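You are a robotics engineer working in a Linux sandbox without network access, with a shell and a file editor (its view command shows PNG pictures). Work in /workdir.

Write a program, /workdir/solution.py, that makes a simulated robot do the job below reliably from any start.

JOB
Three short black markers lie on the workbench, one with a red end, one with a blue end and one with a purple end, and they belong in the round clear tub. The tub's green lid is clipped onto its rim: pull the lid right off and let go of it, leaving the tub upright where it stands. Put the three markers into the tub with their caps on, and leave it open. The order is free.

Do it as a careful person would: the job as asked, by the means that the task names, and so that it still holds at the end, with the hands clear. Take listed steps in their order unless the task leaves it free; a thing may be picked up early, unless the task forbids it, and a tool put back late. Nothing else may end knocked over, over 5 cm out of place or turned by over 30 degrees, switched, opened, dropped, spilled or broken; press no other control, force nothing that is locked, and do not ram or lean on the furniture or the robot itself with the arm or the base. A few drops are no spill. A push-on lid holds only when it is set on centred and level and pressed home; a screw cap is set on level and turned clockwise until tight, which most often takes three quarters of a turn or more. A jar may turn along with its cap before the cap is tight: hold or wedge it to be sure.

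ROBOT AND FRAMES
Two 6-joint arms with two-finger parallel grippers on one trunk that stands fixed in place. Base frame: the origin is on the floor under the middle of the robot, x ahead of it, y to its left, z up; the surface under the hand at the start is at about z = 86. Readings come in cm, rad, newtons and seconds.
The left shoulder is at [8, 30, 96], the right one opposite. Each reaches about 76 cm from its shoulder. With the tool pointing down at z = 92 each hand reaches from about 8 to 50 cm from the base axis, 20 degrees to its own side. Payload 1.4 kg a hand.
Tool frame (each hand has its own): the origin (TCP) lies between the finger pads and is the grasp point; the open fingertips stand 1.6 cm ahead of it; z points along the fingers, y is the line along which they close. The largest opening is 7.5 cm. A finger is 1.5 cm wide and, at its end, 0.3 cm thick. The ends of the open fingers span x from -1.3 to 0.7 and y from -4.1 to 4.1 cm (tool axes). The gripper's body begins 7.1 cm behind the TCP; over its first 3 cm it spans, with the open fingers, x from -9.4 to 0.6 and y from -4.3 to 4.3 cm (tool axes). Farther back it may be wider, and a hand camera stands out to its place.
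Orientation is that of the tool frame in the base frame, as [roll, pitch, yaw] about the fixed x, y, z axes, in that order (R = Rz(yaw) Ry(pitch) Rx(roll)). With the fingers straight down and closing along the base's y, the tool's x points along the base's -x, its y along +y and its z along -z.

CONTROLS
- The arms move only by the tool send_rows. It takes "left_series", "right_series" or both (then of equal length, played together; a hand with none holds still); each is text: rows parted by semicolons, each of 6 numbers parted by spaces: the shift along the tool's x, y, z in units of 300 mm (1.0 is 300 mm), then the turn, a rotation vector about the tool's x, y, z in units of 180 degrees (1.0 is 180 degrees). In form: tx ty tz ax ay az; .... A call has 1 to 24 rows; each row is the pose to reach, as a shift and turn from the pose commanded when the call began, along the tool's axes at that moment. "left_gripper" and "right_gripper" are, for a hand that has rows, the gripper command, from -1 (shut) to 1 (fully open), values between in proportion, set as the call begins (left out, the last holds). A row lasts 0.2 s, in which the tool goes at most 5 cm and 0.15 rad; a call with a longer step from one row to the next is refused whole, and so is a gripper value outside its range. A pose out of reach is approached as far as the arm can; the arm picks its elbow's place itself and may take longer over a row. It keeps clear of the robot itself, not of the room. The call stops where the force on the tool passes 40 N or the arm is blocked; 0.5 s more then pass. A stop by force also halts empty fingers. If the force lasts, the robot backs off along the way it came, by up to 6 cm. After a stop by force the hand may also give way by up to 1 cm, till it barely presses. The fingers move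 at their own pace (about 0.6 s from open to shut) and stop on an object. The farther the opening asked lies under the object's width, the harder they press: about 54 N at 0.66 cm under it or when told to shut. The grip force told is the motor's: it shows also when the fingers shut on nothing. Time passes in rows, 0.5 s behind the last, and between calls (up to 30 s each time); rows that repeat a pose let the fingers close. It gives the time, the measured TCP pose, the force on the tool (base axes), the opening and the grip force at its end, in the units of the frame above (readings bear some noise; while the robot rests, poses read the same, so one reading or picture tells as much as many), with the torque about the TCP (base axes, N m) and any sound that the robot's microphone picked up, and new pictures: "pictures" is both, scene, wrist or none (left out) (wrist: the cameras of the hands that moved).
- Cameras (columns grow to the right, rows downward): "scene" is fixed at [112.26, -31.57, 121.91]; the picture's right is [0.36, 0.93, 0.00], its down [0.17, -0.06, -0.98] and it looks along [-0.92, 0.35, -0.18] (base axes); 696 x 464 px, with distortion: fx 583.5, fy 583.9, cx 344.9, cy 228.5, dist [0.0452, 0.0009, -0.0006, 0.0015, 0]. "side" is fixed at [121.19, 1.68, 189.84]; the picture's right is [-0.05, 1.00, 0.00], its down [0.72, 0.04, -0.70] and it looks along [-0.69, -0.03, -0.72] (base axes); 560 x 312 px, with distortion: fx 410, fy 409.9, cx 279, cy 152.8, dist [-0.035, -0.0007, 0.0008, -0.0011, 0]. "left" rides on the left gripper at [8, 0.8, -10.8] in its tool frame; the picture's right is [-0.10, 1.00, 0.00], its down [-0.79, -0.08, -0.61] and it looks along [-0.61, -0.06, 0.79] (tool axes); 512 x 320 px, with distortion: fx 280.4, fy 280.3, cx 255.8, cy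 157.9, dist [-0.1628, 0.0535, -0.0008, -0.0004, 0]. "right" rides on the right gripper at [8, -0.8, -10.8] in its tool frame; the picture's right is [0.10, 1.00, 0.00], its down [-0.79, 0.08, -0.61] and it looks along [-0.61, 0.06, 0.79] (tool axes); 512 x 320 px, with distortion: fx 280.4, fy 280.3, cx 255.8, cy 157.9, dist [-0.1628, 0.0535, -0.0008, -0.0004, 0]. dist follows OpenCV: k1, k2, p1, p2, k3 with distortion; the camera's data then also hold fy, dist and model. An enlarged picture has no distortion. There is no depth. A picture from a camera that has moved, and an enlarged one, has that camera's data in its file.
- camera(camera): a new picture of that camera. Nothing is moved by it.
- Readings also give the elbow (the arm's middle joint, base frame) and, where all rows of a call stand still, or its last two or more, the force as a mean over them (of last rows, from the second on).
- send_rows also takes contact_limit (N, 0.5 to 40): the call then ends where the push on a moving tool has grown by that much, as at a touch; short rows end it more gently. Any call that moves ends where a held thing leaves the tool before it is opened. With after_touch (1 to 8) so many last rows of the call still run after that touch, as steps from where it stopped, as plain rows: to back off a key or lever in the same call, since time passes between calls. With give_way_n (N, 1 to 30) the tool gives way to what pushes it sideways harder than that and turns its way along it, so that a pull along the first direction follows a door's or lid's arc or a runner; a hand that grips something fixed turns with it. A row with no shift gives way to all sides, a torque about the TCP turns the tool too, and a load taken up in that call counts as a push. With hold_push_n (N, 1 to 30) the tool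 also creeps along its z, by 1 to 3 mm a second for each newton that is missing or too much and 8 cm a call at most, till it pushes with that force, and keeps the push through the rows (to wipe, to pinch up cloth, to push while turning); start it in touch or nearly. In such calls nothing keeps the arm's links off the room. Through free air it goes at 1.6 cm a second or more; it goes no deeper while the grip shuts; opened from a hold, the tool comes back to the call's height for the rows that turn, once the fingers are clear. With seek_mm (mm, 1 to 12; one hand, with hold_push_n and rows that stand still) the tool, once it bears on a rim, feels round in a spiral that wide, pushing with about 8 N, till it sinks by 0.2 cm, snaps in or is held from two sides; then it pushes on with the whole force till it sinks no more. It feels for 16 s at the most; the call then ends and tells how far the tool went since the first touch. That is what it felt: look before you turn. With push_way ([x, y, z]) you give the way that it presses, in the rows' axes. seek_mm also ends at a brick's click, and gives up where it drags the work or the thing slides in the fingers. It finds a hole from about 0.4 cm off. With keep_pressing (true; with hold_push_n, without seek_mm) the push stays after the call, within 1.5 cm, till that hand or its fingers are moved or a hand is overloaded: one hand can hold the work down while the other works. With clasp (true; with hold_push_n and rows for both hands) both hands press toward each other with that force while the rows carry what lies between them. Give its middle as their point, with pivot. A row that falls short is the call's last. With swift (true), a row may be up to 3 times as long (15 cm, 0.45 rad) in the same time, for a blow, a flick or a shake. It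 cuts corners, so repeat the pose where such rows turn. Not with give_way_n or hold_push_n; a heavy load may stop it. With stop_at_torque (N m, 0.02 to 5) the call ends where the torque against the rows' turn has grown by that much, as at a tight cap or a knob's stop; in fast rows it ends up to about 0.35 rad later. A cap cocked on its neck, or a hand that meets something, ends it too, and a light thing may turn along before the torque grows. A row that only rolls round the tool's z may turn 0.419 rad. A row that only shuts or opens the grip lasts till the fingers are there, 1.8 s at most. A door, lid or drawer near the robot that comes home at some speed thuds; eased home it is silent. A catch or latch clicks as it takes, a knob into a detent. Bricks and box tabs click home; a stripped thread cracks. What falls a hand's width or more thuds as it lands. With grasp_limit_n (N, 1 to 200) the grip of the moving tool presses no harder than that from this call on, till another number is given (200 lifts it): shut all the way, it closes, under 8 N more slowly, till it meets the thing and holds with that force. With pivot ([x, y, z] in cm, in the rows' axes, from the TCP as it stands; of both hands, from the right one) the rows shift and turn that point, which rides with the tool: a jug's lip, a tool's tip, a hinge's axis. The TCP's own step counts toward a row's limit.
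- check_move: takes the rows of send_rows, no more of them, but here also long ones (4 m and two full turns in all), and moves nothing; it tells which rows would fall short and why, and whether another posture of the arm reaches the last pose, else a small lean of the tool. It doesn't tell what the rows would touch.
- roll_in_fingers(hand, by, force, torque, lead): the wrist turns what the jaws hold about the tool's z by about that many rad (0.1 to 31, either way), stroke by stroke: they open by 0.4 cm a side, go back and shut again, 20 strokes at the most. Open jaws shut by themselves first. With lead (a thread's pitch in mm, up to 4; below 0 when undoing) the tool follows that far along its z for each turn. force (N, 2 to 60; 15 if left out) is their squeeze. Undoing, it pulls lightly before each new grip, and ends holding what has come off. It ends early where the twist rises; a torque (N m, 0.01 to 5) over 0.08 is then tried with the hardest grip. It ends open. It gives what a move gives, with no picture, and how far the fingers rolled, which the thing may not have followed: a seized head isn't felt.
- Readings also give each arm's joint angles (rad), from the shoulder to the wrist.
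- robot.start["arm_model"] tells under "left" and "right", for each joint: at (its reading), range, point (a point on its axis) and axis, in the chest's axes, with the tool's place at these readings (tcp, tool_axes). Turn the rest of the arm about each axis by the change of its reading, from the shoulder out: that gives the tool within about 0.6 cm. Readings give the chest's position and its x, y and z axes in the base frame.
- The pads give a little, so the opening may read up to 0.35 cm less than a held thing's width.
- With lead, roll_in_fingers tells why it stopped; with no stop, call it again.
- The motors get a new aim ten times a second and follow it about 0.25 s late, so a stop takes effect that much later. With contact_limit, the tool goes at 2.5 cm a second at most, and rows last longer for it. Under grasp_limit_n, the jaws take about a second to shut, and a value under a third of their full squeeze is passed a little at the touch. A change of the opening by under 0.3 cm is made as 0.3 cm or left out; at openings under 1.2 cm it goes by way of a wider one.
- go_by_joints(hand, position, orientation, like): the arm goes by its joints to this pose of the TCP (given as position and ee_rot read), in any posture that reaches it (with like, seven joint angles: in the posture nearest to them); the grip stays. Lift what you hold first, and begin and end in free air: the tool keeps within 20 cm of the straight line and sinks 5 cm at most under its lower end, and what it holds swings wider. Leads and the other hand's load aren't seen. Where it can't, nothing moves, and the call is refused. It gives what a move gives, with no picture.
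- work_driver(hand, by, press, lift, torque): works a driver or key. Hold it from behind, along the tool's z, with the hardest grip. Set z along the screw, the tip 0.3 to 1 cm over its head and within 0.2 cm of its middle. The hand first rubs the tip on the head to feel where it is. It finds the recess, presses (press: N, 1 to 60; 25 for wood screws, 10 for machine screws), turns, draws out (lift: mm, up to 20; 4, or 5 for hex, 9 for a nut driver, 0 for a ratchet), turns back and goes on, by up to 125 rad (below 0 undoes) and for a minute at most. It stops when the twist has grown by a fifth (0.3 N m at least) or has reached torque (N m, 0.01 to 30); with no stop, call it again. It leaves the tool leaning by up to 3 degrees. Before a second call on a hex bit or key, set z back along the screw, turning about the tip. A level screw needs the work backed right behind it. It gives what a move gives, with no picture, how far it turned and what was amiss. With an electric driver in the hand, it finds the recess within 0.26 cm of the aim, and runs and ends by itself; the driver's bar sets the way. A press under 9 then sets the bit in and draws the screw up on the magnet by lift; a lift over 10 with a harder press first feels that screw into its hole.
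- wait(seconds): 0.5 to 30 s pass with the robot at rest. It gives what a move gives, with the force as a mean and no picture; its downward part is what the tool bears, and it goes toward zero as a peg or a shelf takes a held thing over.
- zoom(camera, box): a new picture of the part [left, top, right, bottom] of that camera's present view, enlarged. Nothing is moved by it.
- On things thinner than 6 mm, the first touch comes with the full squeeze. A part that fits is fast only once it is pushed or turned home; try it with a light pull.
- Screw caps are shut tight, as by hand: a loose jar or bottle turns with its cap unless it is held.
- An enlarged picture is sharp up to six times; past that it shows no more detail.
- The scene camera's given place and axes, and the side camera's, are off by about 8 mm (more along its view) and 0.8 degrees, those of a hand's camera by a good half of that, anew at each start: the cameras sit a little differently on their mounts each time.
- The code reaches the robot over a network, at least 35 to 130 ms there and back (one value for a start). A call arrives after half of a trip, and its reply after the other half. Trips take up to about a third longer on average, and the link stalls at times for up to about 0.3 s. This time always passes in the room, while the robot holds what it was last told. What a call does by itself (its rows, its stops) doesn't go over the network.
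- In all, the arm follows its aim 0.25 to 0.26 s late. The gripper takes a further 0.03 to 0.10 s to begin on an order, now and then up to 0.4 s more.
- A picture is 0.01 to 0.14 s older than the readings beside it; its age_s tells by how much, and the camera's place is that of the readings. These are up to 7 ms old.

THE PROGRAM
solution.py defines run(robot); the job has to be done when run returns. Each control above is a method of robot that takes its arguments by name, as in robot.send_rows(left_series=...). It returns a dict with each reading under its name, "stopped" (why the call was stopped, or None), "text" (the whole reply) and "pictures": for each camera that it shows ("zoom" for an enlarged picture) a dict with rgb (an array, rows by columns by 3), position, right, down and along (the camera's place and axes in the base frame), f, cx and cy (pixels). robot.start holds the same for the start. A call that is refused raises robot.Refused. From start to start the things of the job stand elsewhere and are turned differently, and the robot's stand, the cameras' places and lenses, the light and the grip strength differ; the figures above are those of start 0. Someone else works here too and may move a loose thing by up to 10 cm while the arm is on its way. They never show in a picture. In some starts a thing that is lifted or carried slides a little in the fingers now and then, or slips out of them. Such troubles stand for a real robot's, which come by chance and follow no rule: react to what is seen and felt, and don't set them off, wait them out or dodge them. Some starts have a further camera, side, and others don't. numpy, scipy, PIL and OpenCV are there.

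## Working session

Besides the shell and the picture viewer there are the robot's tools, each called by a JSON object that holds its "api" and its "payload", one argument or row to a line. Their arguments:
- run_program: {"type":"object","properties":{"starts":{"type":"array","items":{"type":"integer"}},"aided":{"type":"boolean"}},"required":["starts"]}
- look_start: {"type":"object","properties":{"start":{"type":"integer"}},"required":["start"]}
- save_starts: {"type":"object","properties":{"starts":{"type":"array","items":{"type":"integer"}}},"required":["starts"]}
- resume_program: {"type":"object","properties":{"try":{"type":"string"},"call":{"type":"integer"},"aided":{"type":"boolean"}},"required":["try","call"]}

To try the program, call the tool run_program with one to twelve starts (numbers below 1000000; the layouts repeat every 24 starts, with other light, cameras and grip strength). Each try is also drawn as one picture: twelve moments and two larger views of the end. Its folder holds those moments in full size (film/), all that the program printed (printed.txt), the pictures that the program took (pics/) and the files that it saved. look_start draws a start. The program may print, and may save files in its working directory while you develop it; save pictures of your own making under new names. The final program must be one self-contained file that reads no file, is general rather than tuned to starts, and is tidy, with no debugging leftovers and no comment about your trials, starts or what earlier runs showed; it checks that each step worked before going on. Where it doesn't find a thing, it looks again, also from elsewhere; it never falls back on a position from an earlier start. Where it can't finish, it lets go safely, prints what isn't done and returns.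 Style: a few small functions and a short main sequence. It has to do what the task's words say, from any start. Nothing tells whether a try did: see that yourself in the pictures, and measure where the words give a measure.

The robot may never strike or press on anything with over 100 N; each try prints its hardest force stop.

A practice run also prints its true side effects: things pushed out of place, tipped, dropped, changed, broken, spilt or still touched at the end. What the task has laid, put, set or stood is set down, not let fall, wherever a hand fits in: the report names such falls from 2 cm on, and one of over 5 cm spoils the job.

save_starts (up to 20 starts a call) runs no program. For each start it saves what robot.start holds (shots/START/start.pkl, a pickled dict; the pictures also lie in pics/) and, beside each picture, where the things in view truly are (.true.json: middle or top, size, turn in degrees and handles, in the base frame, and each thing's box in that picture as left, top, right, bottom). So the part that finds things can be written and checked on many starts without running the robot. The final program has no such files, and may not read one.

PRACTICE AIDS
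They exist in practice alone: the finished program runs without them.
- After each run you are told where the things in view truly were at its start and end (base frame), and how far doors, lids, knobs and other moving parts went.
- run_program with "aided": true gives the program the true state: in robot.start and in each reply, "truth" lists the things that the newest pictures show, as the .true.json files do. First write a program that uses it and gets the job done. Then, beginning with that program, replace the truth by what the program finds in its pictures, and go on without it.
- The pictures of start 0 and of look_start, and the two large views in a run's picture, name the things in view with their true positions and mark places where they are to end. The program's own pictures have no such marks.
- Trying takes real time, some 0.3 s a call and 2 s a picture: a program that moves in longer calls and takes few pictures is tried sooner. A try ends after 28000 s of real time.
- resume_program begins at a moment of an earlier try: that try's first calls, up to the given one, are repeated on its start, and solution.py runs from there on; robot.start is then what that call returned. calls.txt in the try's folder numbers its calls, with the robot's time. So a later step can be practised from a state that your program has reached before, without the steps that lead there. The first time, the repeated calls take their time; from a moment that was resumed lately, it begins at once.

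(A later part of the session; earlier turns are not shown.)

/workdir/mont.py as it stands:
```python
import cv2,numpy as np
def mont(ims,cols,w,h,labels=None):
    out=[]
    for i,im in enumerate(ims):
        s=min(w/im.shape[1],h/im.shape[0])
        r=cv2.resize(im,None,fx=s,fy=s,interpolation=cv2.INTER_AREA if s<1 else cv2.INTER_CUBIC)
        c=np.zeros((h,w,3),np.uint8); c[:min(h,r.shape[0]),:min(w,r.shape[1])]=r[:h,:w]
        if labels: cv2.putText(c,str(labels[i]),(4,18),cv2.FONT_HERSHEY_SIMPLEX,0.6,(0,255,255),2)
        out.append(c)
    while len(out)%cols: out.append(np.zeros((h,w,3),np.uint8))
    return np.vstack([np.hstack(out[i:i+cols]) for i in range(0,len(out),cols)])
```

View /workdir/v/scene0.png

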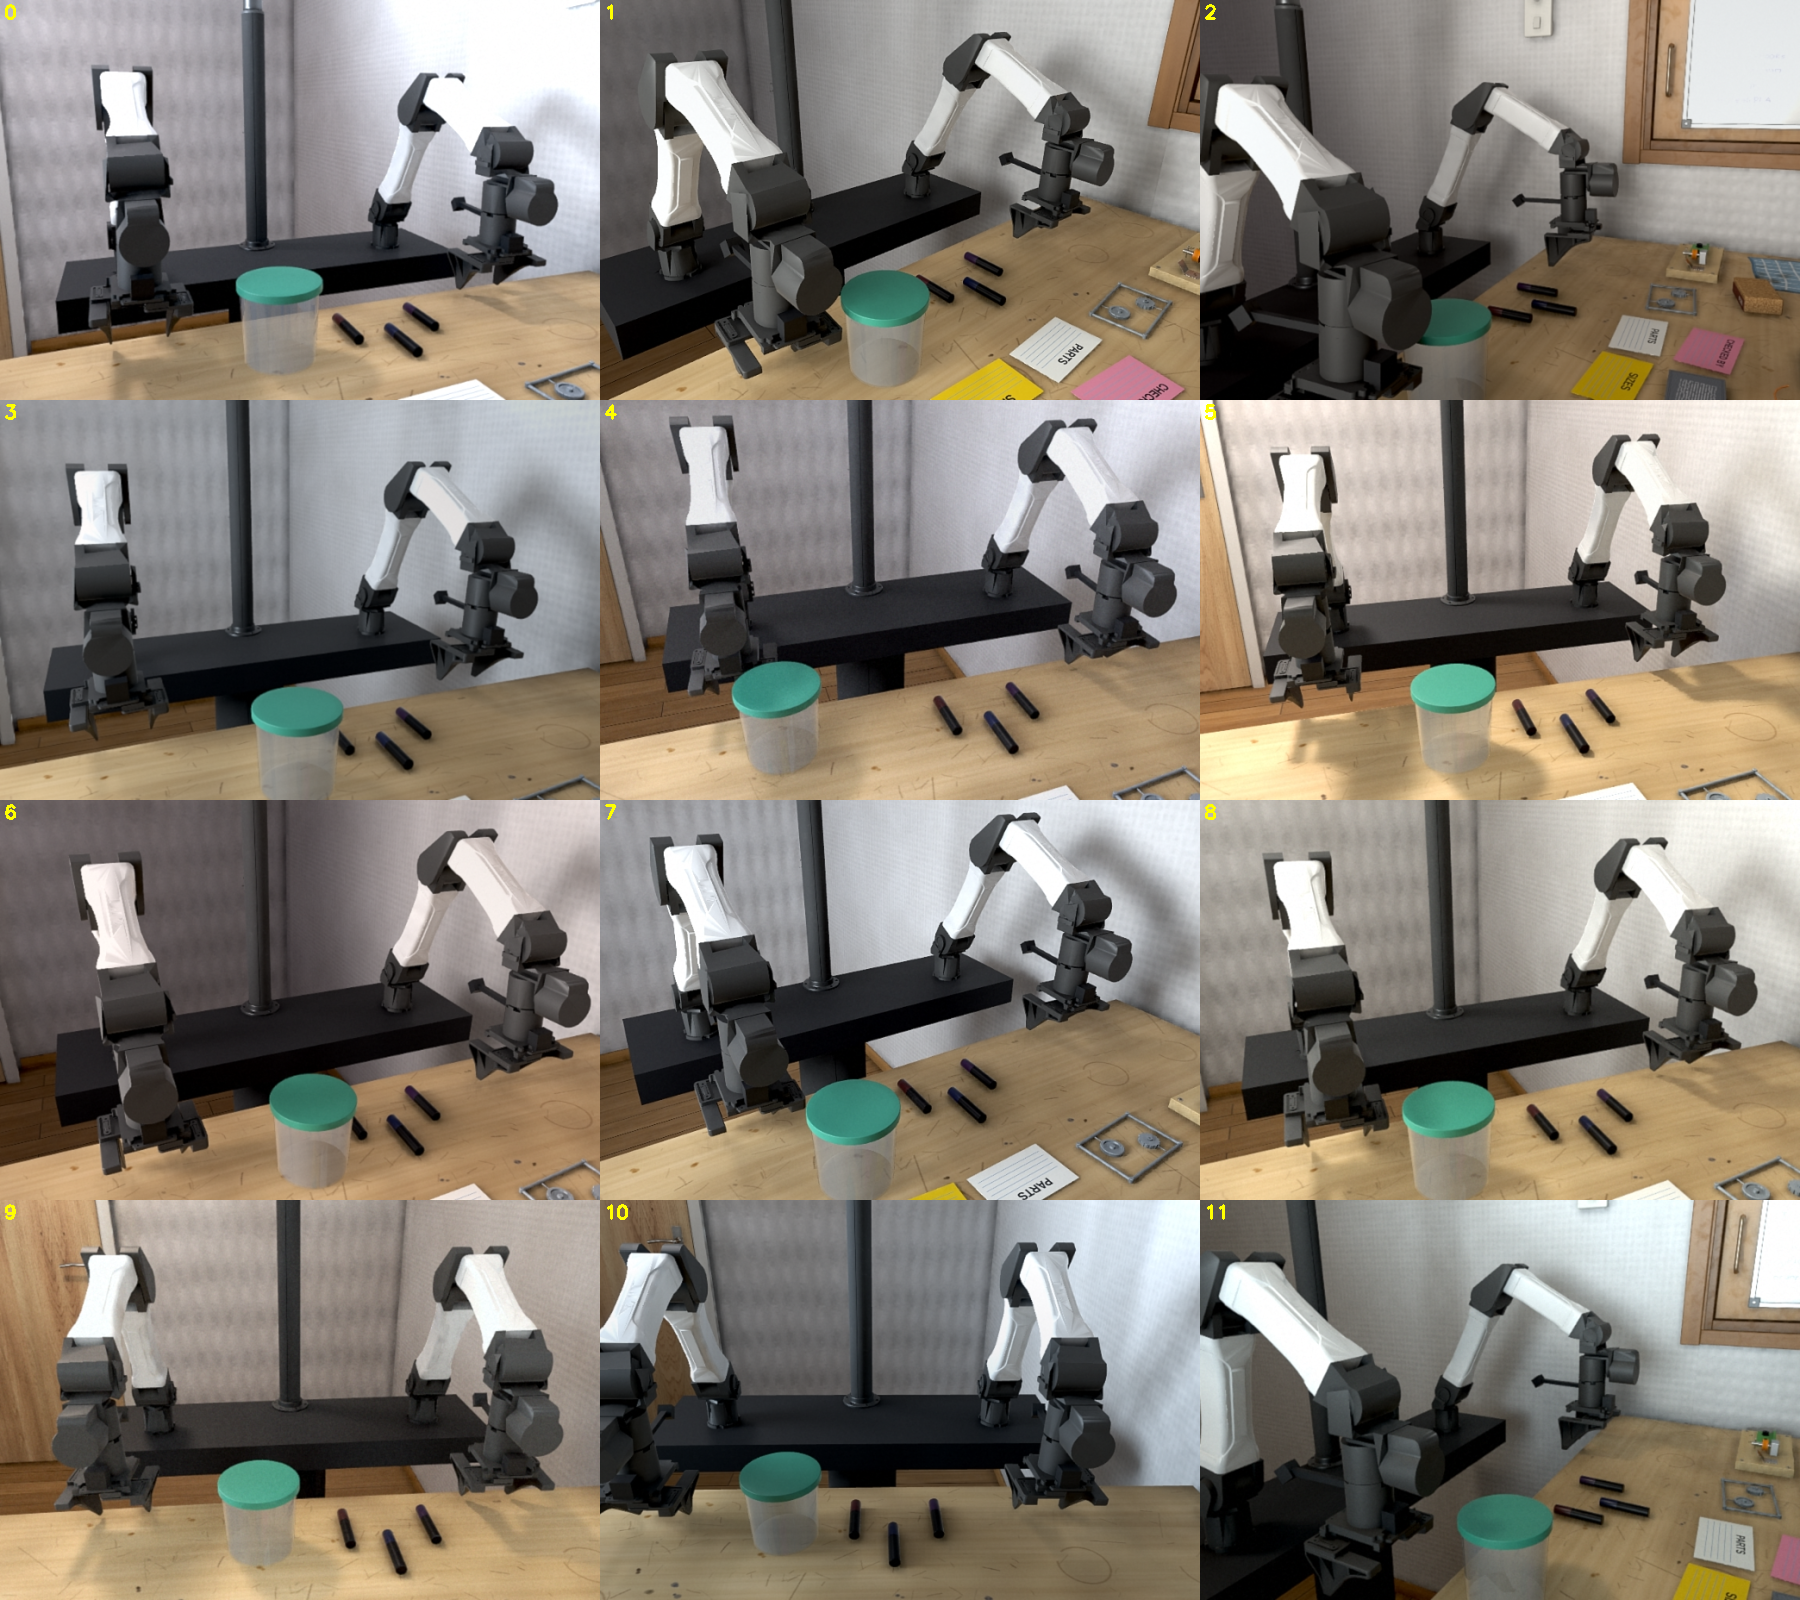

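View /workdir/v/scene1.png

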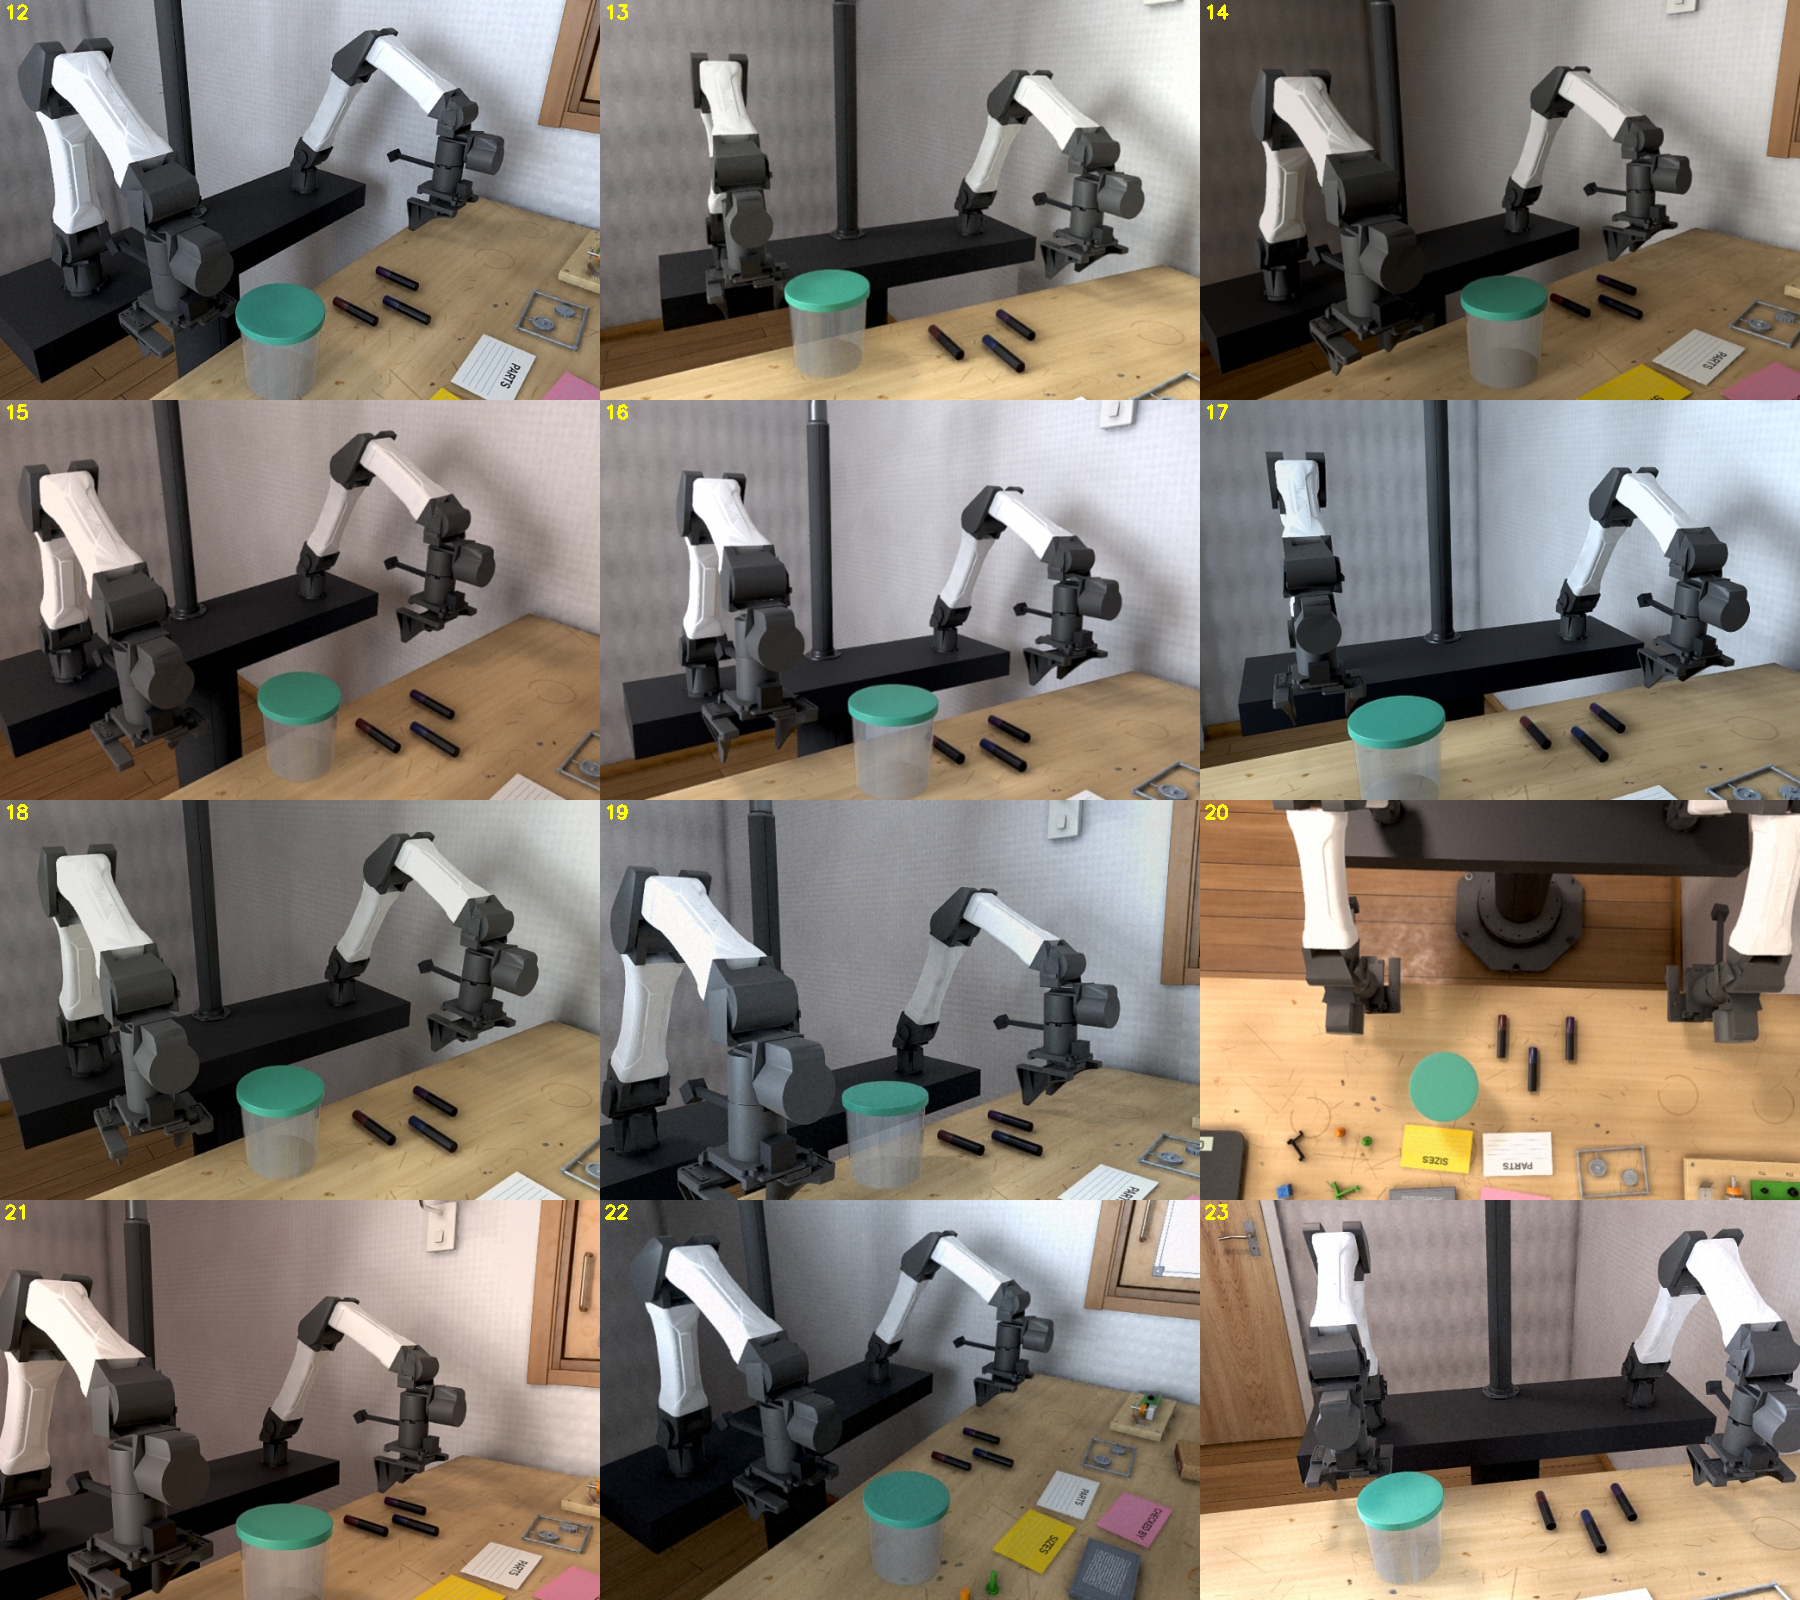

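```bash
cd /workdir; cat > solution.py <<'E'
import numpy as np, cv2
def run(robot):
    print(robot.start.get('truth'))
    for n,(c,b) in enumerate([('scene',[260,295,390,445]),('scene',[265,300,325,370]),('scene',[70,280,240,410]),('scene',[500,200,660,350]),('scene',[370,340,520,430])]):
        r=robot.zoom(camera=c,box=b)
        print(r['text'])
        p=r['pictures']['zoom']; print({k:v for k,v in p.items() if k!='rgb'},p['rgb'].shape)
    print(robot.check_move(right_series="0 0 -0.5 0 0 0; -1 0 -0.5 0 0 0"))
    print([a for a in dir(robot) if not a.startswith('_')])
E
```

```text
(no output)
```

{"api": "run_program", "payload": {
  "starts": [0],
  "aided": true
}}

```text
start 0: the program ran to its end; ended at 1 s after 6 calls; force stops 0; side effects: none; picture: runs/003_start0/film.png
truly, at the start (base frame, cm): parts tub middle [50.1, -11.9, 91.5], turned 95.0 degrees; mini marker middle [47.3, 0.0, 86.9], turned -90.0 degrees; mini marker middle [53.3, 6.0, 86.9], turned -90.0 degrees; mini marker middle [47.3, 13.0, 86.9], turned -90.0 degrees; marker cap middle [44.3, 13.0, 86.9], turned -90.0 degrees; parts tub lid middle [50.1, -11.9, 96.7], turned 95.0 degrees; thick printed peg middle [65.5, -29.5, 87.5], turned -90.0 degrees; marker cap middle [50.3, 6.0, 86.9], turned -90.0 degrees; printed peg middle [67.0, -24.5, 87.5], turned -90.0 degrees; printed hook middle [68.1, -36.6, 86.4], turned -140.0 degrees; marker cap middle [44.3, 0.0, 86.9], turned -90.0 degrees; model kit runner middle [71.0, 21.0, 86.3], turned -84.0 degrees; model gear middle [72.5, 24.2, 86.3], turned -84.0 degrees; model wheel middle [69.7, 18.3, 86.3], turned -84.0 degrees; bent steel tab middle [72.2, 37.0, 88.7], turned to 40.0 degrees (shut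 -20.0, open 70.0); index card middle [68.0, -11.5, 86.1], turned -94.0 degrees
truly, at the end (base frame, cm): parts tub middle [50.1, -11.9, 91.5], turned 95.0 degrees; mini marker middle [47.3, 0.0, 86.9], turned -90.0 degrees; mini marker middle [53.3, 6.0, 86.9], turned -90.0 degrees; mini marker middle [47.3, 13.0, 86.9], turned -90.0 degrees; marker cap middle [44.3, 13.0, 86.9], turned -90.0 degrees; parts tub lid middle [50.1, -11.9, 96.7], turned 95.0 degrees; thick printed peg middle [65.5, -29.5, 87.5], turned -90.0 degrees; marker cap middle [50.3, 6.0, 86.9], turned -90.0 degrees; printed peg middle [67.0, -24.5, 87.5], turned -90.0 degrees; printed hook middle [68.1, -36.6, 86.4], turned -140.0 degrees; marker cap middle [44.3, 0.0, 86.9], turned -90.0 degrees; model kit runner middle [71.0, 21.0, 86.3], turned -84.0 degrees; model gear middle [72.5, 24.2, 86.3], turned -84.0 degrees; model wheel middle [69.7, 18.3, 86.3], turned -84.0 degrees; bent steel tab middle [72.2, 37.0, 88.7], turned to 40.0 degrees (shut -20.0, open 70.0); index card middle [68.0, -11.5, 86.1], turned -94.0 degrees
truly, parts that move: bent steel tab turns from -20 (shut) to 70 (open) degrees: 40 at the start, 40 to 40 on the way, 40 at the end
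houlder); short by 2.4 cm and 0.0 rad; no clear posture reaches the last pose from here)', 'right hand would fall short': 'row 1, 2 (row 1: joint 4 at its end (1 is at the shoulder); short by 2.4 cm and 0.0 rad; no clear posture reaches the last pose from here)', 'truth': [{'name': 'parts tub', 'centre': [50.1, -11.9, 91.5], 'size': [11.0, 10.7, 10.9], 'yaw': 95.0, 'tilt': 0, 'foot_top_z': [86.0, 96.9]}, {'name': 'mini marker', 'centre': [47.3, 0.0, 86.9], 'size': [1.7, 1.7, 7.5], 'yaw': -90.0, 'tilt': 90, 'foot_top_z': [86.0, 87.8]}, {'name': 'mini marker', 'centre': [53.3, 6.0, 86.9], 'size': [1.7, 1.7, 7.5], 'yaw': -90.0, 'tilt': 90, 'foot_top_z': [86.0, 87.8]}, {'name': 'mini marker', 'centre': [47.3, 13.0, 86.9], 'size': [1.7, 1.7, 7.5], 'yaw': -90.0, 'tilt': 90, 'foot_top_z': [86.0, 87.8]}, {'name': 'marker cap', 'centre': [44.3, 13.0, 86.9], 'size': [1.7, 1.8, 3.0], 'yaw': -90.0, 'tilt': 90, 'foot_top_z': [86.0, 87.8]}, {'name': 'parts tub lid', 'centre': [50.1, -11.9, 96.7], 'size': [11.7, 11.7, 1.1], 'yaw': 95.0, 'tilt': 0, 'foot_top_z': [96.1, 97.2]}, {'name': 'thick printed peg', 'centre': [65.5, -29.5, 87.5], 'size': [1.8, 1.8, 3.0], 'yaw': -90.0, 'tilt': 0, 'foot_top_z': [86.0, 89.0]}, {'name': 'marker cap', 'centre': [50.3, 6.0, 86.9], 'size': [1.7, 1.8, 3.0], 'yaw': -90.0, 'tilt': 90, 'foot_top_z': [86.0, 87.8]}, {'name': 'printed peg', 'centre': [67.0, -24.5, 87.5], 'size': [1.8, 1.8, 3.0], 'yaw': -90.0, 'tilt': 0, 'foot_top_z': [86.0, 89.0]}, {'name': 'printed hook', 'centre': [68.1, -36.6, 86.4], 'size': [4.6, 3.1, 0.9], 'yaw': -140.0, 'tilt': 0, 'foot_top_z': [86.0, 86.9]}, {'name': 'marker cap', 'centre': [44.3, 0.0, 86.9], 'size': [1.7, 1.8, 3.0], 'yaw': -90.0, 'tilt': 90, 'foot_top_z': [86.0, 87.8]}, {'name': 'model kit runner', 'centre': [71.0, 21.0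, 86.3], 'size': [12.6, 8.6, 0.7], 'yaw': -84.0, 'tilt': 0, 'foot_top_z': [86.0, 86.7]}, {'name': 'model gear', 'centre': [72.5, 24.2, 86.3], 'size': [2.7, 3.9, 0.6], 'yaw': -84.0, 'tilt': 0, 'foot_top_z': [86.0, 86.6]}, {'name': 'model wheel', 'centre': [69.7, 18.3, 86.3], 'size': [3.2, 4.4, 0.6], 'yaw': -84.0, 'tilt': 0, 'foot_top_z': [86.0, 86.6]}, {'name': 'bent steel tab', 'centre': [72.2, 37.0, 88.7], 'moves': 'turns', 'axis': [0.0, -1.0, 0.0], 'pivot': [72.8, 37.0, 87.9], 'now': 40.0, 'shut_open': [-20.0, 70.0]}, {'name': 'index card', 'centre': [68.0, -11.5, 86.1], 'size': [12.7, 7.6, 0.2], 'yaw': -94.0, 'tilt': 0, 'foot_top_z': [86.0, 86.2]}], 'pictures': {}}
['Refused', 'start']
```

```bash
cd /workdir; ls -R runs/003_start0 | head -50; cut -c1-600 runs/003_start0/printed.txt | head -40; cat runs/003_start0/calls.txt | cut -c1-200
```

```text
runs/003_start0:
calls.txt
film
film.png
pics
printed.txt
solution.py

runs/003_start0/film:
00_0s.png
01_0s.png
02_0s.png
03_0s.png
04_0s.png
05_0s.png
06_1s.png
07_1s.png
08_1s.png
09_1s.png
10_1s.png
11_1s.png

runs/003_start0/pics:
000_left.json
000_left.png
000_right.json
000_right.png
000_scene.json
000_scene.png
000_side.json
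000_side.png
001_zoom.json
001_zoom.png
002_zoom.json
002_zoom.png
003_zoom.json
003_zoom.png
004_zoom.json
004_zoom.png
005_zoom.json
005_zoom.png
[{'name': 'parts tub', 'centre': [50.1, -11.9, 91.5], 'size': [11.0, 10.7, 10.9], 'yaw': 95.0, 'tilt': 0, 'foot_top_z': [86.0, 96.9]}, {'name': 'mini marker', 'centre': [47.3, 0.0, 86.9], 'size': [1.7, 1.7, 7.5], 'yaw': -90.0, 'tilt': 90, 'foot_top_z': [86.0, 87.8]}, {'name': 'mini marker', 'centre': [53.3, 6.0, 86.9], 'size': [1.7, 1.7, 7.5], 'yaw': -90.0, 'tilt': 90, 'foot_top_z': [86.0, 87.8]}, {'name': 'mini marker', 'centre': [47.3, 13.0, 86.9], 'size': [1.7, 1.7, 7.5], 'yaw': -90.0, 'tilt': 90, 'foot_top_z': [86.0, 87.8]}, {'name': 'marker cap', 'centre': [44.3, 13.0, 86.9], 'size': [1.7
3.09 times; it has an f, cx and cy of its own
{'position': array([112.26, -31.57, 121.91]), 'right': array([0.3584, 0.9336, 0.    ]), 'down': array([ 0.168 , -0.0645, -0.9837]), 'along': array([-0.9183,  0.3525, -0.18  ]), 'f': 1802.7, 'cx': 409.5, 'cy': -205.1, 'age_s': 0.085} (460, 696, 3)
6.60 times; it has an f, cx and cy of its own
{'position': array([112.26, -31.57, 121.91]), 'right': array([0.3584, 0.9336, 0.    ]), 'down': array([ 0.168 , -0.0645, -0.9837]), 'along': array([-0.9183,  0.3525, -0.18  ]), 'f': 3852.3, 'cx': 677.1, 'cy': -471.7, 'age_s': 0.119} (460, 696, 3)
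3.55 times; it has an f, cx and cy of its own
{'position': array([112.26, -31.57, 121.91]), 'right': array([0.3584, 0.9336, 0.    ]), 'down': array([ 0.168 , -0.0645, -0.9837]), 'along': array([-0.9183,  0.3525, -0.18  ]), 'f': 2073.1, 'cx': 1018.0, 'cy': -181.8, 'age_s': 0.076} (460, 696, 3)
3.08 times; it has an f, cx and cy of its own
{'position': array([112.26, -31.57, 121.91]), 'right': array([0.3584, 0.9336, 0.    ]), 'down': array([ 0.168 , -0.0645, -0.9837]), 'along': array([-0.9183,  0.3525, -0.18  ]), 'f': 1798.7, 'cx': -368.0, 'cy': 87.4, 'age_s': 0.109} (460, 696, 3)
4.67 times; it has an f, cx and cy of its own
{'position': array([112.26, -31.57, 121.91]), 'right': array([0.3584, 0.9336, 0.    ]), 'down': array([ 0.168 , -0.0645, -0.9837]), 'along': array([-0.9183,  0.3525, -0.18  ]), 'f': 2724.6, 'cx': -116.2, 'cy': -496.5, 'age_s': 0.076} (460, 696, 3)
{'stopped': None, 'text': 'right hand would fall short: row 1, 2 (row 1: joint 4 at its end (1 is at the shoulder); short by 2.4 cm and 0.0 rad; no clear posture reaches the last pose from here)', 'right hand would fall short': 'row 1, 2 (row 1: joint 4 at its end (1 is at the shoulder); short by 2.4 cm and 0.0 rad; no clear posture reaches the last pose from here)', 'truth': [{'name': 'parts tub', 'centre': [50.1, -11.9, 91.5], 'size': [11.0, 10.7, 10.9], 'yaw': 95.0, 'tilt': 0, 'foot_top_z': [86.0, 96.9]}, {'name': 'mini marker', 'centre': [47.3, 0.0, 86.9], 'size': [1.7, 1.7, 7.5], 'yaw': -
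['Refused', 'start']
1 0.1 s zoom
2 0.2 s zoom
3 0.3 s zoom
4 0.4 s zoom
5 0.5 s zoom
6 0.6 s check_move
```

```bash
cd /workdir; python3 -c "
import cv2
from mont import mont
cv2.imwrite('v/a.png',mont([cv2.imread(f'runs/003_start0/pics/00{i}_zoom.png') for i in range(1,6)]+[cv2.imread('runs/003_start0/film/00_0s.png')],2,696,460))"
```

```text
(no output)
```

View /workdir/v/a.png

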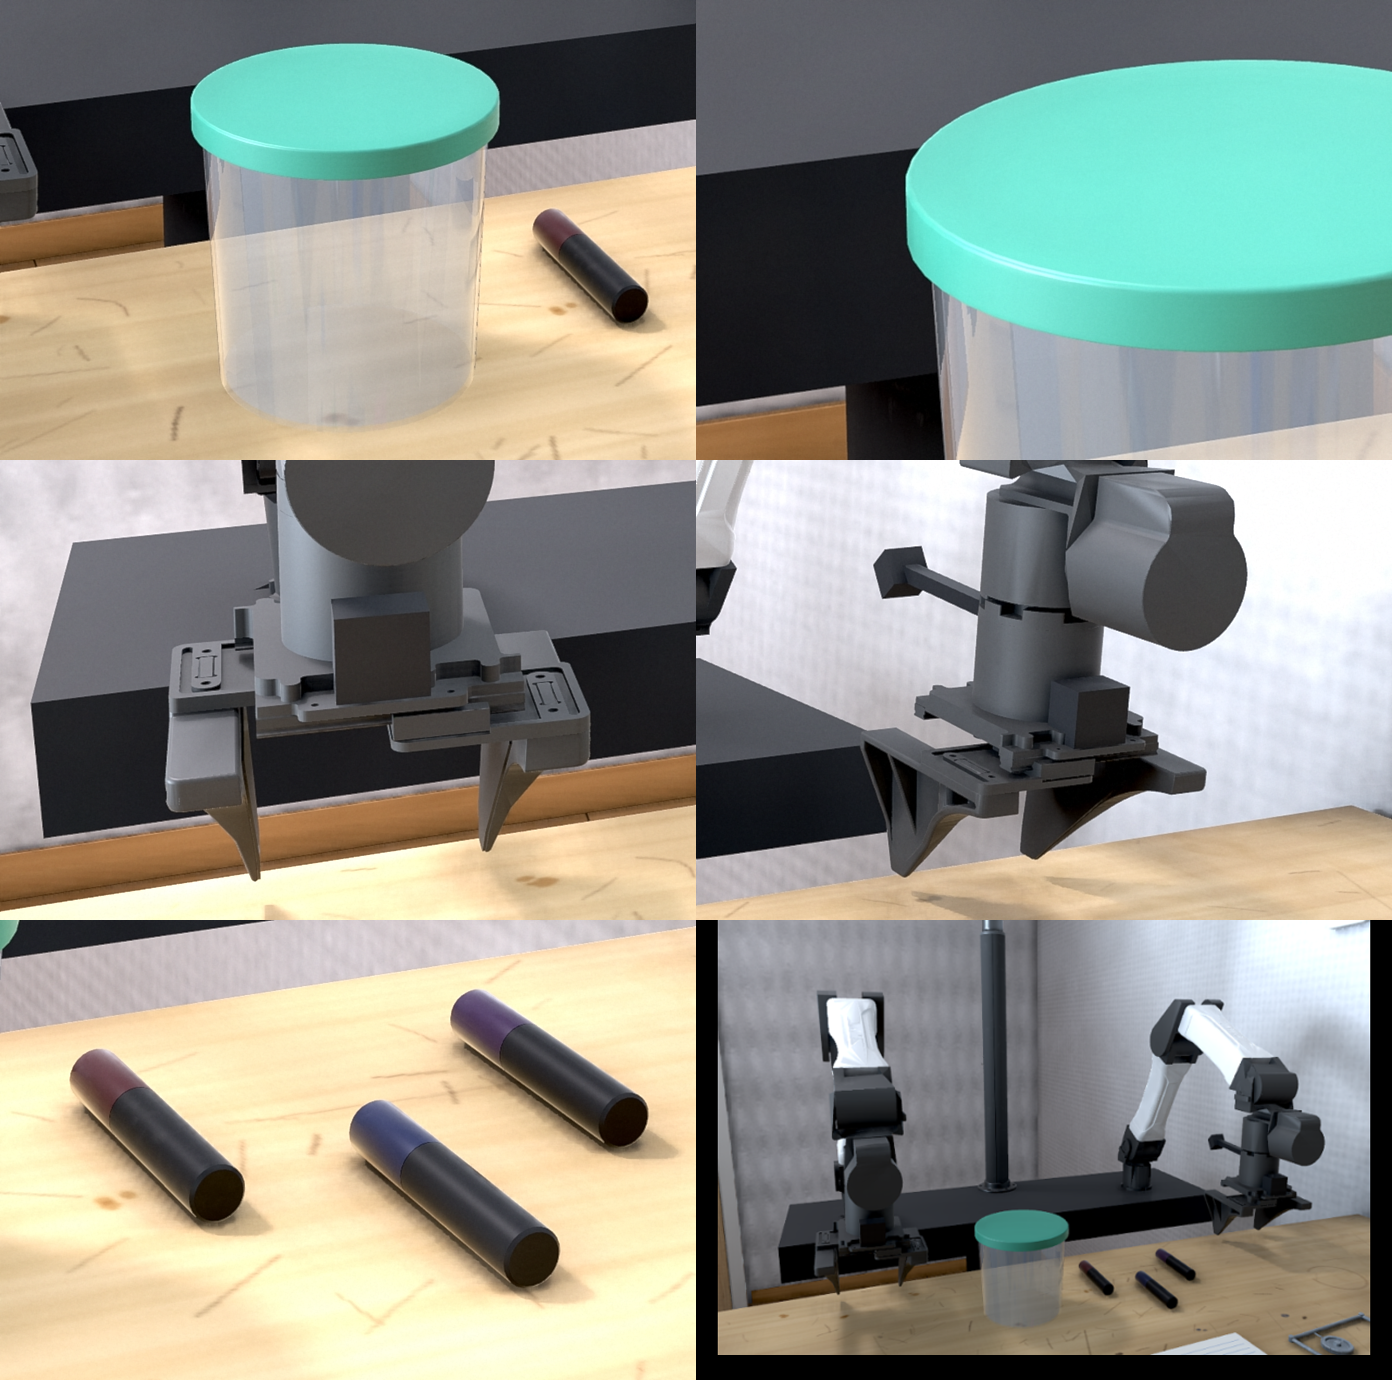

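```bash
cd /workdir; cat > kin.py <<'E'
import numpy as np, pickle
from scipy.spatial.transform import Rotation as Rot
from scipy.optimize import least_squares
M=pickle.load(open('/workdir/shots/0/start.pkl','rb'))['arm_model']
CH=np.array([0,0,96.])
J=[0,1,3,4,5,6]
def fk(h,q,pts=False):
    m=M[h]; R=np.eye(3); t=np.zeros(3); P=[]
    for j,a in zip(J,q):
        p=np.array(m['point'][j]); P.append(R@p+t+CH)
        r=Rot.from_rotvec(np.array(m['axis'][j])*(a-m['at'][j])).as_matrix()
        t=t+R@(p-r@p); R=R@r
    out=R@np.array(m['tcp'])+t+CH, R@np.array(m['tool_axes']).T
    return out+(P,) if pts else out
def ik(h,p,R,q0=None):
    m=M[h]; lo,hi=np.array(m['range'])[J].T
    if q0 is None: q0=np.array(m['at'])[J]
    def f(q):
        a,b=fk(h,q); return np.r_[a-p,20*Rot.from_matrix(b@R.T).as_rotvec()]
    r=least_squares(f,np.clip(q0,lo+1e-3,hi-1e-3),bounds=(lo,hi),xtol=1e-4)
    return r.x,np.linalg.norm(r.fun),min((r.x-lo).min(),(hi-r.x).min())
def tool(yaw,pitch,roll=0):
    "z along heading yaw, pitched down by pitch (deg); roll 0: x down/back, y level"
    a,b=np.radians([yaw,pitch])
    z=np.array([np.cos(a)*np.cos(b),np.sin(a)*np.cos(b),-np.sin(b)]); y=np.array([-np.sin(a),np.cos(a),0])
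    return np.c_[np.cross(y,z),y,z]@Rot.from_euler('z',roll,degrees=True).as_matrix()
if __name__=='__main__':
  np.set_printoptions(precision=2,suppress=True,linewidth=200)
  for c in [(50,-12),(40,-8.5),(61,-14.6),(45,-25.5),(55,-27),(60,-9.5)]:
    print('tub',c)
    for h,yaws in(('right',range(-30,121,15)),('left',range(-135,1,15))):
      for name,pitch,roll,z,back in(('B+',0,90,95.5,6.9),('B-',0,-90,95.5,6.9),('A45',45,0,94,4.8),('A30',30,0,94,4.8)):
        row=[]
        for yaw in yaws:
            d=np.array([np.cos(np.radians(yaw)),np.sin(np.radians(yaw)),0])
            p=np.r_[c,z]-d*back
            q,e,m=ik(h,p,tool(yaw,pitch,roll))
            row.append(f'{yaw}:{np.degrees(m):3.0f}' if e<0.1 else f'{yaw}: - ')
        print('  ',h,name,' '.join(row))
E
python3 kin.py
```

```text
tub (50, -12)
   right B+ -30:  8 -15:  1 0: -  15: -  30: -  45:  4 60: 13 75:  5 90: -  105: -  120: - 
   right B- -30:  6 -15: 12 0:  4 15: -  30: -  45: -  60:  1 75:  7 90: -  105: -  120: - 
   right A45 -30: 42 -15: 55 0: 64 15: 59 30: 60 45: 64 60: 55 75: 42 90: 19 105: -  120: - 
   right A30 -30: 32 -15: 43 0: 48 15: 43 30: 43 45: 48 60: 43 75: 32 90: 21 105: -  120: - 
   left B+ -135: -  -120: -  -105: -  -90: 23 -75: 17 -60: 14 -45: 14 -30: 18 -15: 25 0: 22
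   left B- -135: -  -120: -  -105:  4 -90: 19 -75: 27 -60: 19 -45: 14 -30: 13 -15: 16 0: 22
   left A45 -135: -  -120: -  -105: -  -90: 29 -75: 51 -60: 61 -45: 65 -30: 62 -15: 53 0: 34
   left A30 -135: -  -120: -  -105: -  -90: 39 -75: 52 -60: 69 -45: 76 -30: 72 -15: 55 0: 41
tub (40, -8.5)
   right B+ -30: -  -15: -  0: -  15: -  30: -  45: -  60: -  75:  7 90: -  105: -  120: - 
   right B- -30: -  -15:  4 0:  0 15: -  30: -  45: -  60: -  75: -  90: -  105: -  120: - 
   right A45 -30: 31 -15: 48 0: 53 15: 46 30: 43 45: 45 60: 50 75: 51 90: 37 105: 17 120: - 
   right A30 -30: 28 -15: 33 0: 39 15: 31 30: 27 45: 29 60: 36 75: 36 90: 29 105: 11 120: - 
   left B+ -135: -  -120: -  -105: -  -90:  8 -75:  2 -60:  0 -45:  1 -30:  7 -15: 15 0: 12
   left B- -135: -  -120: -  -105:  4 -90: 19 -75: 11 -60:  4 -45:  0 -30:  0 -15:  4 0: 11
   left A45 -135: -  -120:  3 -105: 33 -90: 53 -75: 64 -60: 70 -45: 69 -30: 70 -15: 59 0: 44
   left A30 -135: -  -120:  4 -105: 31 -90: 41 -75: 56 -60: 52 -45: 51 -30: 55 -15: 48 0: 36
tub (61, -14.6)
   right B+ -30: 18 -15: 11 0:  8 15:  9 30: 13 45: 20 60: 19 75:  4 90: -  105: -  120: - 
   right B- -30: 18 -15: 21 0: 14 15:  9 30:  8 45: 11 60: 17 75:  5 90: -  105: -  120: - 
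   right A45 -30: 40 -15: 57 0: 66 15: 69 30: 67 45: 58 60: 42 75: 11 90: -  105: -  120: - 
   right A30 -30: 39 -15: 52 0: 68 15: 65 30: 68 45: 54 60: 40 75: 31 90: -  105: -  120: - 
   left B+ -135: -  -120: -  -105: -  -90: 21 -75: 28 -60: 28 -45: 28 -30: 28 -15: 28 0: 28
   left B- -135: -  -120: -  -105: -  -90: -  -75: 28 -60: 28 -45: 28 -30: 28 -15: 28 0: 28
   left A45 -135: -  -120: -  -105: -  -90: -  -75: -  -60: -  -45: -  -30: -  -15: -  0: - 
   left A30 -135: -  -120: -  -105: -  -90: -  -75: -  -60: 47 -45: 57 -30: 56 -15: 43 0: - 
tub (45, -25.5)
   right B+ -30: -  -15: -  0: -  15: -  30: -  45:  3 60: -  75: -  90: -  105: -  120: - 
   right B- -30:  2 -15: -  0: -  15: -  30: -  45: -  60: -  75: -  90: -  105: -  120: - 
   right A45 -30: 54 -15: 46 0: 42 15: 42 30: 46 45: 53 60: 42 75: 23 90:  4 105: -  120: - 
   right A30 -30: 41 -15: 31 0: 26 15: 27 30: 32 45: 39 60: 30 75: 20 90: -  105: -  120: - 
   left B+ -135: -  -120: -  -105: -  -90: 28 -75: 25 -60: 24 -45: 28 -30: 28 -15: 28 0: - 
   left B- -135: -  -120: -  -105: 17 -90: 28 -75: 28 -60: 26 -45: 24 -30: 26 -15: 28 0: 15
   left A45 -135: -  -120: -  -105: -  -90: -  -75: -  -60: 35 -45: 32 -30: -  -15: -  0: - 
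   left A30 -135: -  -120: -  -105: -  -90: 46 -75: 65 -60: 72 -45: 70 -30: 60 -15: 33 0: - 
tub (55, -27)
   right B+ -30:  1 -15: -  0: -  15:  1 30:  8 45: 17 60:  3 75: -  90: -  105: -  120: - 
   right B- -30: 12 -15:  4 0: -  15: -  30: -  45:  5 60:  4 75: -  90: -  105: -  120: - 
   right A45 -30: 58 -15: 66 0: 63 15: 64 30: 64 45: 53 60: 35 75: 10 90: -  105: -  120: - 
   right A30 -30: 48 -15: 49 0: 46 15: 47 30: 54 45: 40 60: 31 75:  9 90: -  105: -  120: - 
   left B+ -135: -  -120: -  -105: -  -90: 28 -75: 28 -60: 28 -45: 28 -30: 28 -15: 26 0: - 
   left B- -135: -  -120: -  -105: -  -90: -  -75: 28 -60: 28 -45: 28 -30: 28 -15: 28 0: 24
   left A45 -135: -  -120: -  -105: -  -90: -  -75: -  -60: -  -45: -  -30: -  -15: -  0: - 
   left A30 -135: -  -120: -  -105: -  -90: -  -75: -  -60: -  -45: 12 -30: -  -15: -  0: - 
tub (60, -9.5)
   right B+ -30: 16 -15: 14 0: 10 15:  9 30: 12 45: 19 60: 25 75:  9 90: -  105: -  120: - 
   right B- -30: 13 -15: 25 0: 17 15: 11 30:  9 45: 10 60: 16 75: 12 90: -  105: -  120: - 
   right A45 -30: 30 -15: 51 0: 63 15: 68 30: 68 45: 61 60: 48 75: 23 90: -  105: -  120: - 
   right A30 -30: 35 -15: 48 0: 63 15: 68 30: 68 45: 59 60: 44 75: 33 90: -  105: -  120: - 
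   left B+ -135: -  -120: -  -105: -  -90: 16 -75: 28 -60: 24 -45: 22 -30: 25 -15: 28 0: 28
   left B- -135: -  -120: -  -105: -  -90: 13 -75: 28 -60: 28 -45: 26 -30: 23 -15: 23 0: 28
   left A45 -135: -  -120: -  -105: -  -90: -  -75: -  -60: 22 -45: 42 -30: 43 -15: 29 0: - 
   left A30 -135: -  -120: -  -105: -  -90: -  -75: 44 -60: 61 -45: 75 -30: 75 -15: 64 0: 49
```

```bash
cd /workdir; cat > lib.py <<'E'
import numpy as np, cv2
from scipy.spatial.transform import Rotation as Rot
from scipy.optimize import least_squares
np.set_printoptions(precision=2,suppress=True,linewidth=200)
def tool(yaw,pitch,roll=0):
    a,b=np.radians([yaw,pitch])
    z=np.array([np.cos(a)*np.cos(b),np.sin(a)*np.cos(b),-np.sin(b)]); y=np.array([-np.sin(a),np.cos(a),0])
    return np.c_[np.cross(y,z),y,z]@Rot.from_euler('z',roll,degrees=True).as_matrix()
def hd(yaw): return np.array([np.cos(np.radians(yaw)),np.sin(np.radians(yaw)),0])
UP=np.array([0,0,1.])
class Rig:
    def __init__(s,robot):
        s.r=robot; s.now=dict(robot.start); s.truth=robot.start.get('truth')
    def call(s,name,**k):
        o=getattr(s.r,name)(**k)
        s.now.update(o)
        if o.get('truth'): s.truth=o['truth']
        if o.get('stopped'): print('   STOP',o['stopped'])
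        if 'sound' in o['text']: print('   SOUND',[l for l in o['text'].split('\n') if 'sound' in l])
        return o
    def pose(s,h): return np.array(s.now[h+'_position']),Rot.from_euler('xyz',s.now[h+'_ee_rot']).as_matrix()
    def thing(s,n='parts tub'):
        return [t for t in s.truth if t['name']==n][0]
    def log(s,tag='',hands=('left','right')):
        out=f"{tag} t={s.now['t']}"
        for h in hands:
            out+=f" | {h[0]} p{np.array(s.now[h+'_position'])} f{np.array(s.now[h+'_wrist_force'])} o{s.now[h+'_opening']} g{s.now[h+'_gripper_force']}"
        if s.truth:
            for t in s.truth:
                if t['name'] in('parts tub','parts tub lid'): out+=f" | {t['name'][-3:]} {t['centre']} y{t['yaw']} t{t['tilt']}"
        print(out)
    def rows(s,h,d,rv,n,hold=0):
        R=s.pose(h)[1]; d=R.T@np.array(d,float); rv=R.T@np.array(rv,float)
        fr=[(i+1)/n for i in range(n)]+[1]*hold
        return '; '.join(' '.join(f'{v:.5f}' for v in np.r_[d*f/30,rv*f/np.pi]) for f in fr)
    def shift(s,h,d=(0,0,0),rv=(0,0,0),step=3,grip=None,hold=0,**k):
        n=int(max(1,np.ceil(np.linalg.norm(d)/step),np.ceil(np.linalg.norm(rv)/0.13)))
        n=min(n,24-hold)
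        k[h+'_series']=s.rows(h,d,rv,n,hold)
        if grip is not None: k[h+'_gripper']=float(np.clip(grip/3.75-1,-1,1))
        return s.call('send_rows',**k)
    def both(s,dl,dr,n,hold=0,**k):
        return s.call('send_rows',left_series=s.rows('left',dl,(0,0,0),n,hold),right_series=s.rows('right',dr,(0,0,0),n,hold),**k)
    def goto(s,h,p,R=None,it=1,**k):
        for _ in range(it):
            a,b=s.pose(h)
            rv=np.zeros(3) if R is None else Rot.from_matrix(R@b.T).as_rotvec()
            o=s.shift(h,np.array(p)-a,rv,**k)
        return o
    def joints(s,h,p,R):
        return s.call('go_by_joints',hand=h,position=[float(v) for v in p],orientation=[float(v) for v in Rot.from_matrix(R).as_euler('xyz')])
    def pic(s,c): return s.call('camera',camera=c)['pictures'][c]
    def zoomat(s,c,p,size):
        P=s.cams[c]; d=np.array(p)-P['position']; z=d@P['along']
        u,v=P['cx']+P['f']*(d@P['right'])/z,P['cy']+P['f']*(d@P['down'])/z; w=P['f']*size/z/2
        H,W=P['shape']
        b=[max(0,u-w*1.5),max(0,v-w),min(W,u+w*1.5),min(H,v+w)]
        return s.call('zoom',camera=c,box=[int(x) for x in b])['pictures']['zoom']
    cams={'scene':dict(position=np.array([112.26,-31.57,121.91]),right=np.array([0.3584,0.9336,0.]),down=np.array([0.168,-0.0645,-0.9837]),along=np.array([-0.9183,0.3525,-0.18]),f=583.5,cx=344.9,cy=228.5,shape=(464,696))}
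E
cat > mk.sh <<'E'
#!/bin/bash
cat /workdir/lib.py $1 > /workdir/solution.py
E
chmod +x mk.sh
cat > show.py <<'E'
import sys,glob,cv2,os
from mont import mont
run=sorted(glob.glob('/workdir/runs/*'))[-1] if len(sys.argv)<2 or sys.argv[1]=='-' else glob.glob(f'/workdir/runs/{sys.argv[1]}*')[0]
pat=sys.argv[2] if len(sys.argv)>2 else '*'
cols=int(sys.argv[3]) if len(sys.argv)>3 else 3
fs=[f for p in pat.split(',') for f in sorted(glob.glob(f'{run}/pics/{p}.png')) if not os.path.basename(f).startswith('000')]
w=min(640,1600//cols)
print(run); 
if fs: cv2.imwrite('/workdir/v/a.png',mont([cv2.imread(f) for f in fs],cols,w,int(w*0.64),[os.path.basename(f)[:-4] for f in fs]))
if len(sys.argv)<3: print(open(run+'/printed.txt').read())
E
cat > e1.py <<'E'
def run(robot):
    g=Rig(robot); c=np.array(g.thing()['centre']); c[2]=0
    g.both((-3,0,12),(-3,0,12),5); g.log('up')
    g.joints('left',c-hd(-95)*14+UP*102,tool(-95,0,-90)); g.log('L')
    g.joints('right',c-hd(72)*13+UP*101,tool(72,35,0)); g.log('R')
    print(g.now['text'])
    g.goto('left',c-hd(-95)*11+UP*96,tool(-95,0,-90),it=2,grip=0,hold=2); g.log('L')
    g.goto('right',c-hd(72)*9+UP*94,tool(72,35,0),it=2,hold=2); g.log('R')
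    print(g.now['text'])
    for cam in('left','right','scene','side'): g.pic(cam)
    g.zoomat('scene',c+UP*95+[0,8,0],14)
    g.zoomat('scene',c+UP*95+[0,-8,0],14)
E
./mk.sh e1.py
```

```text
(no output)
```

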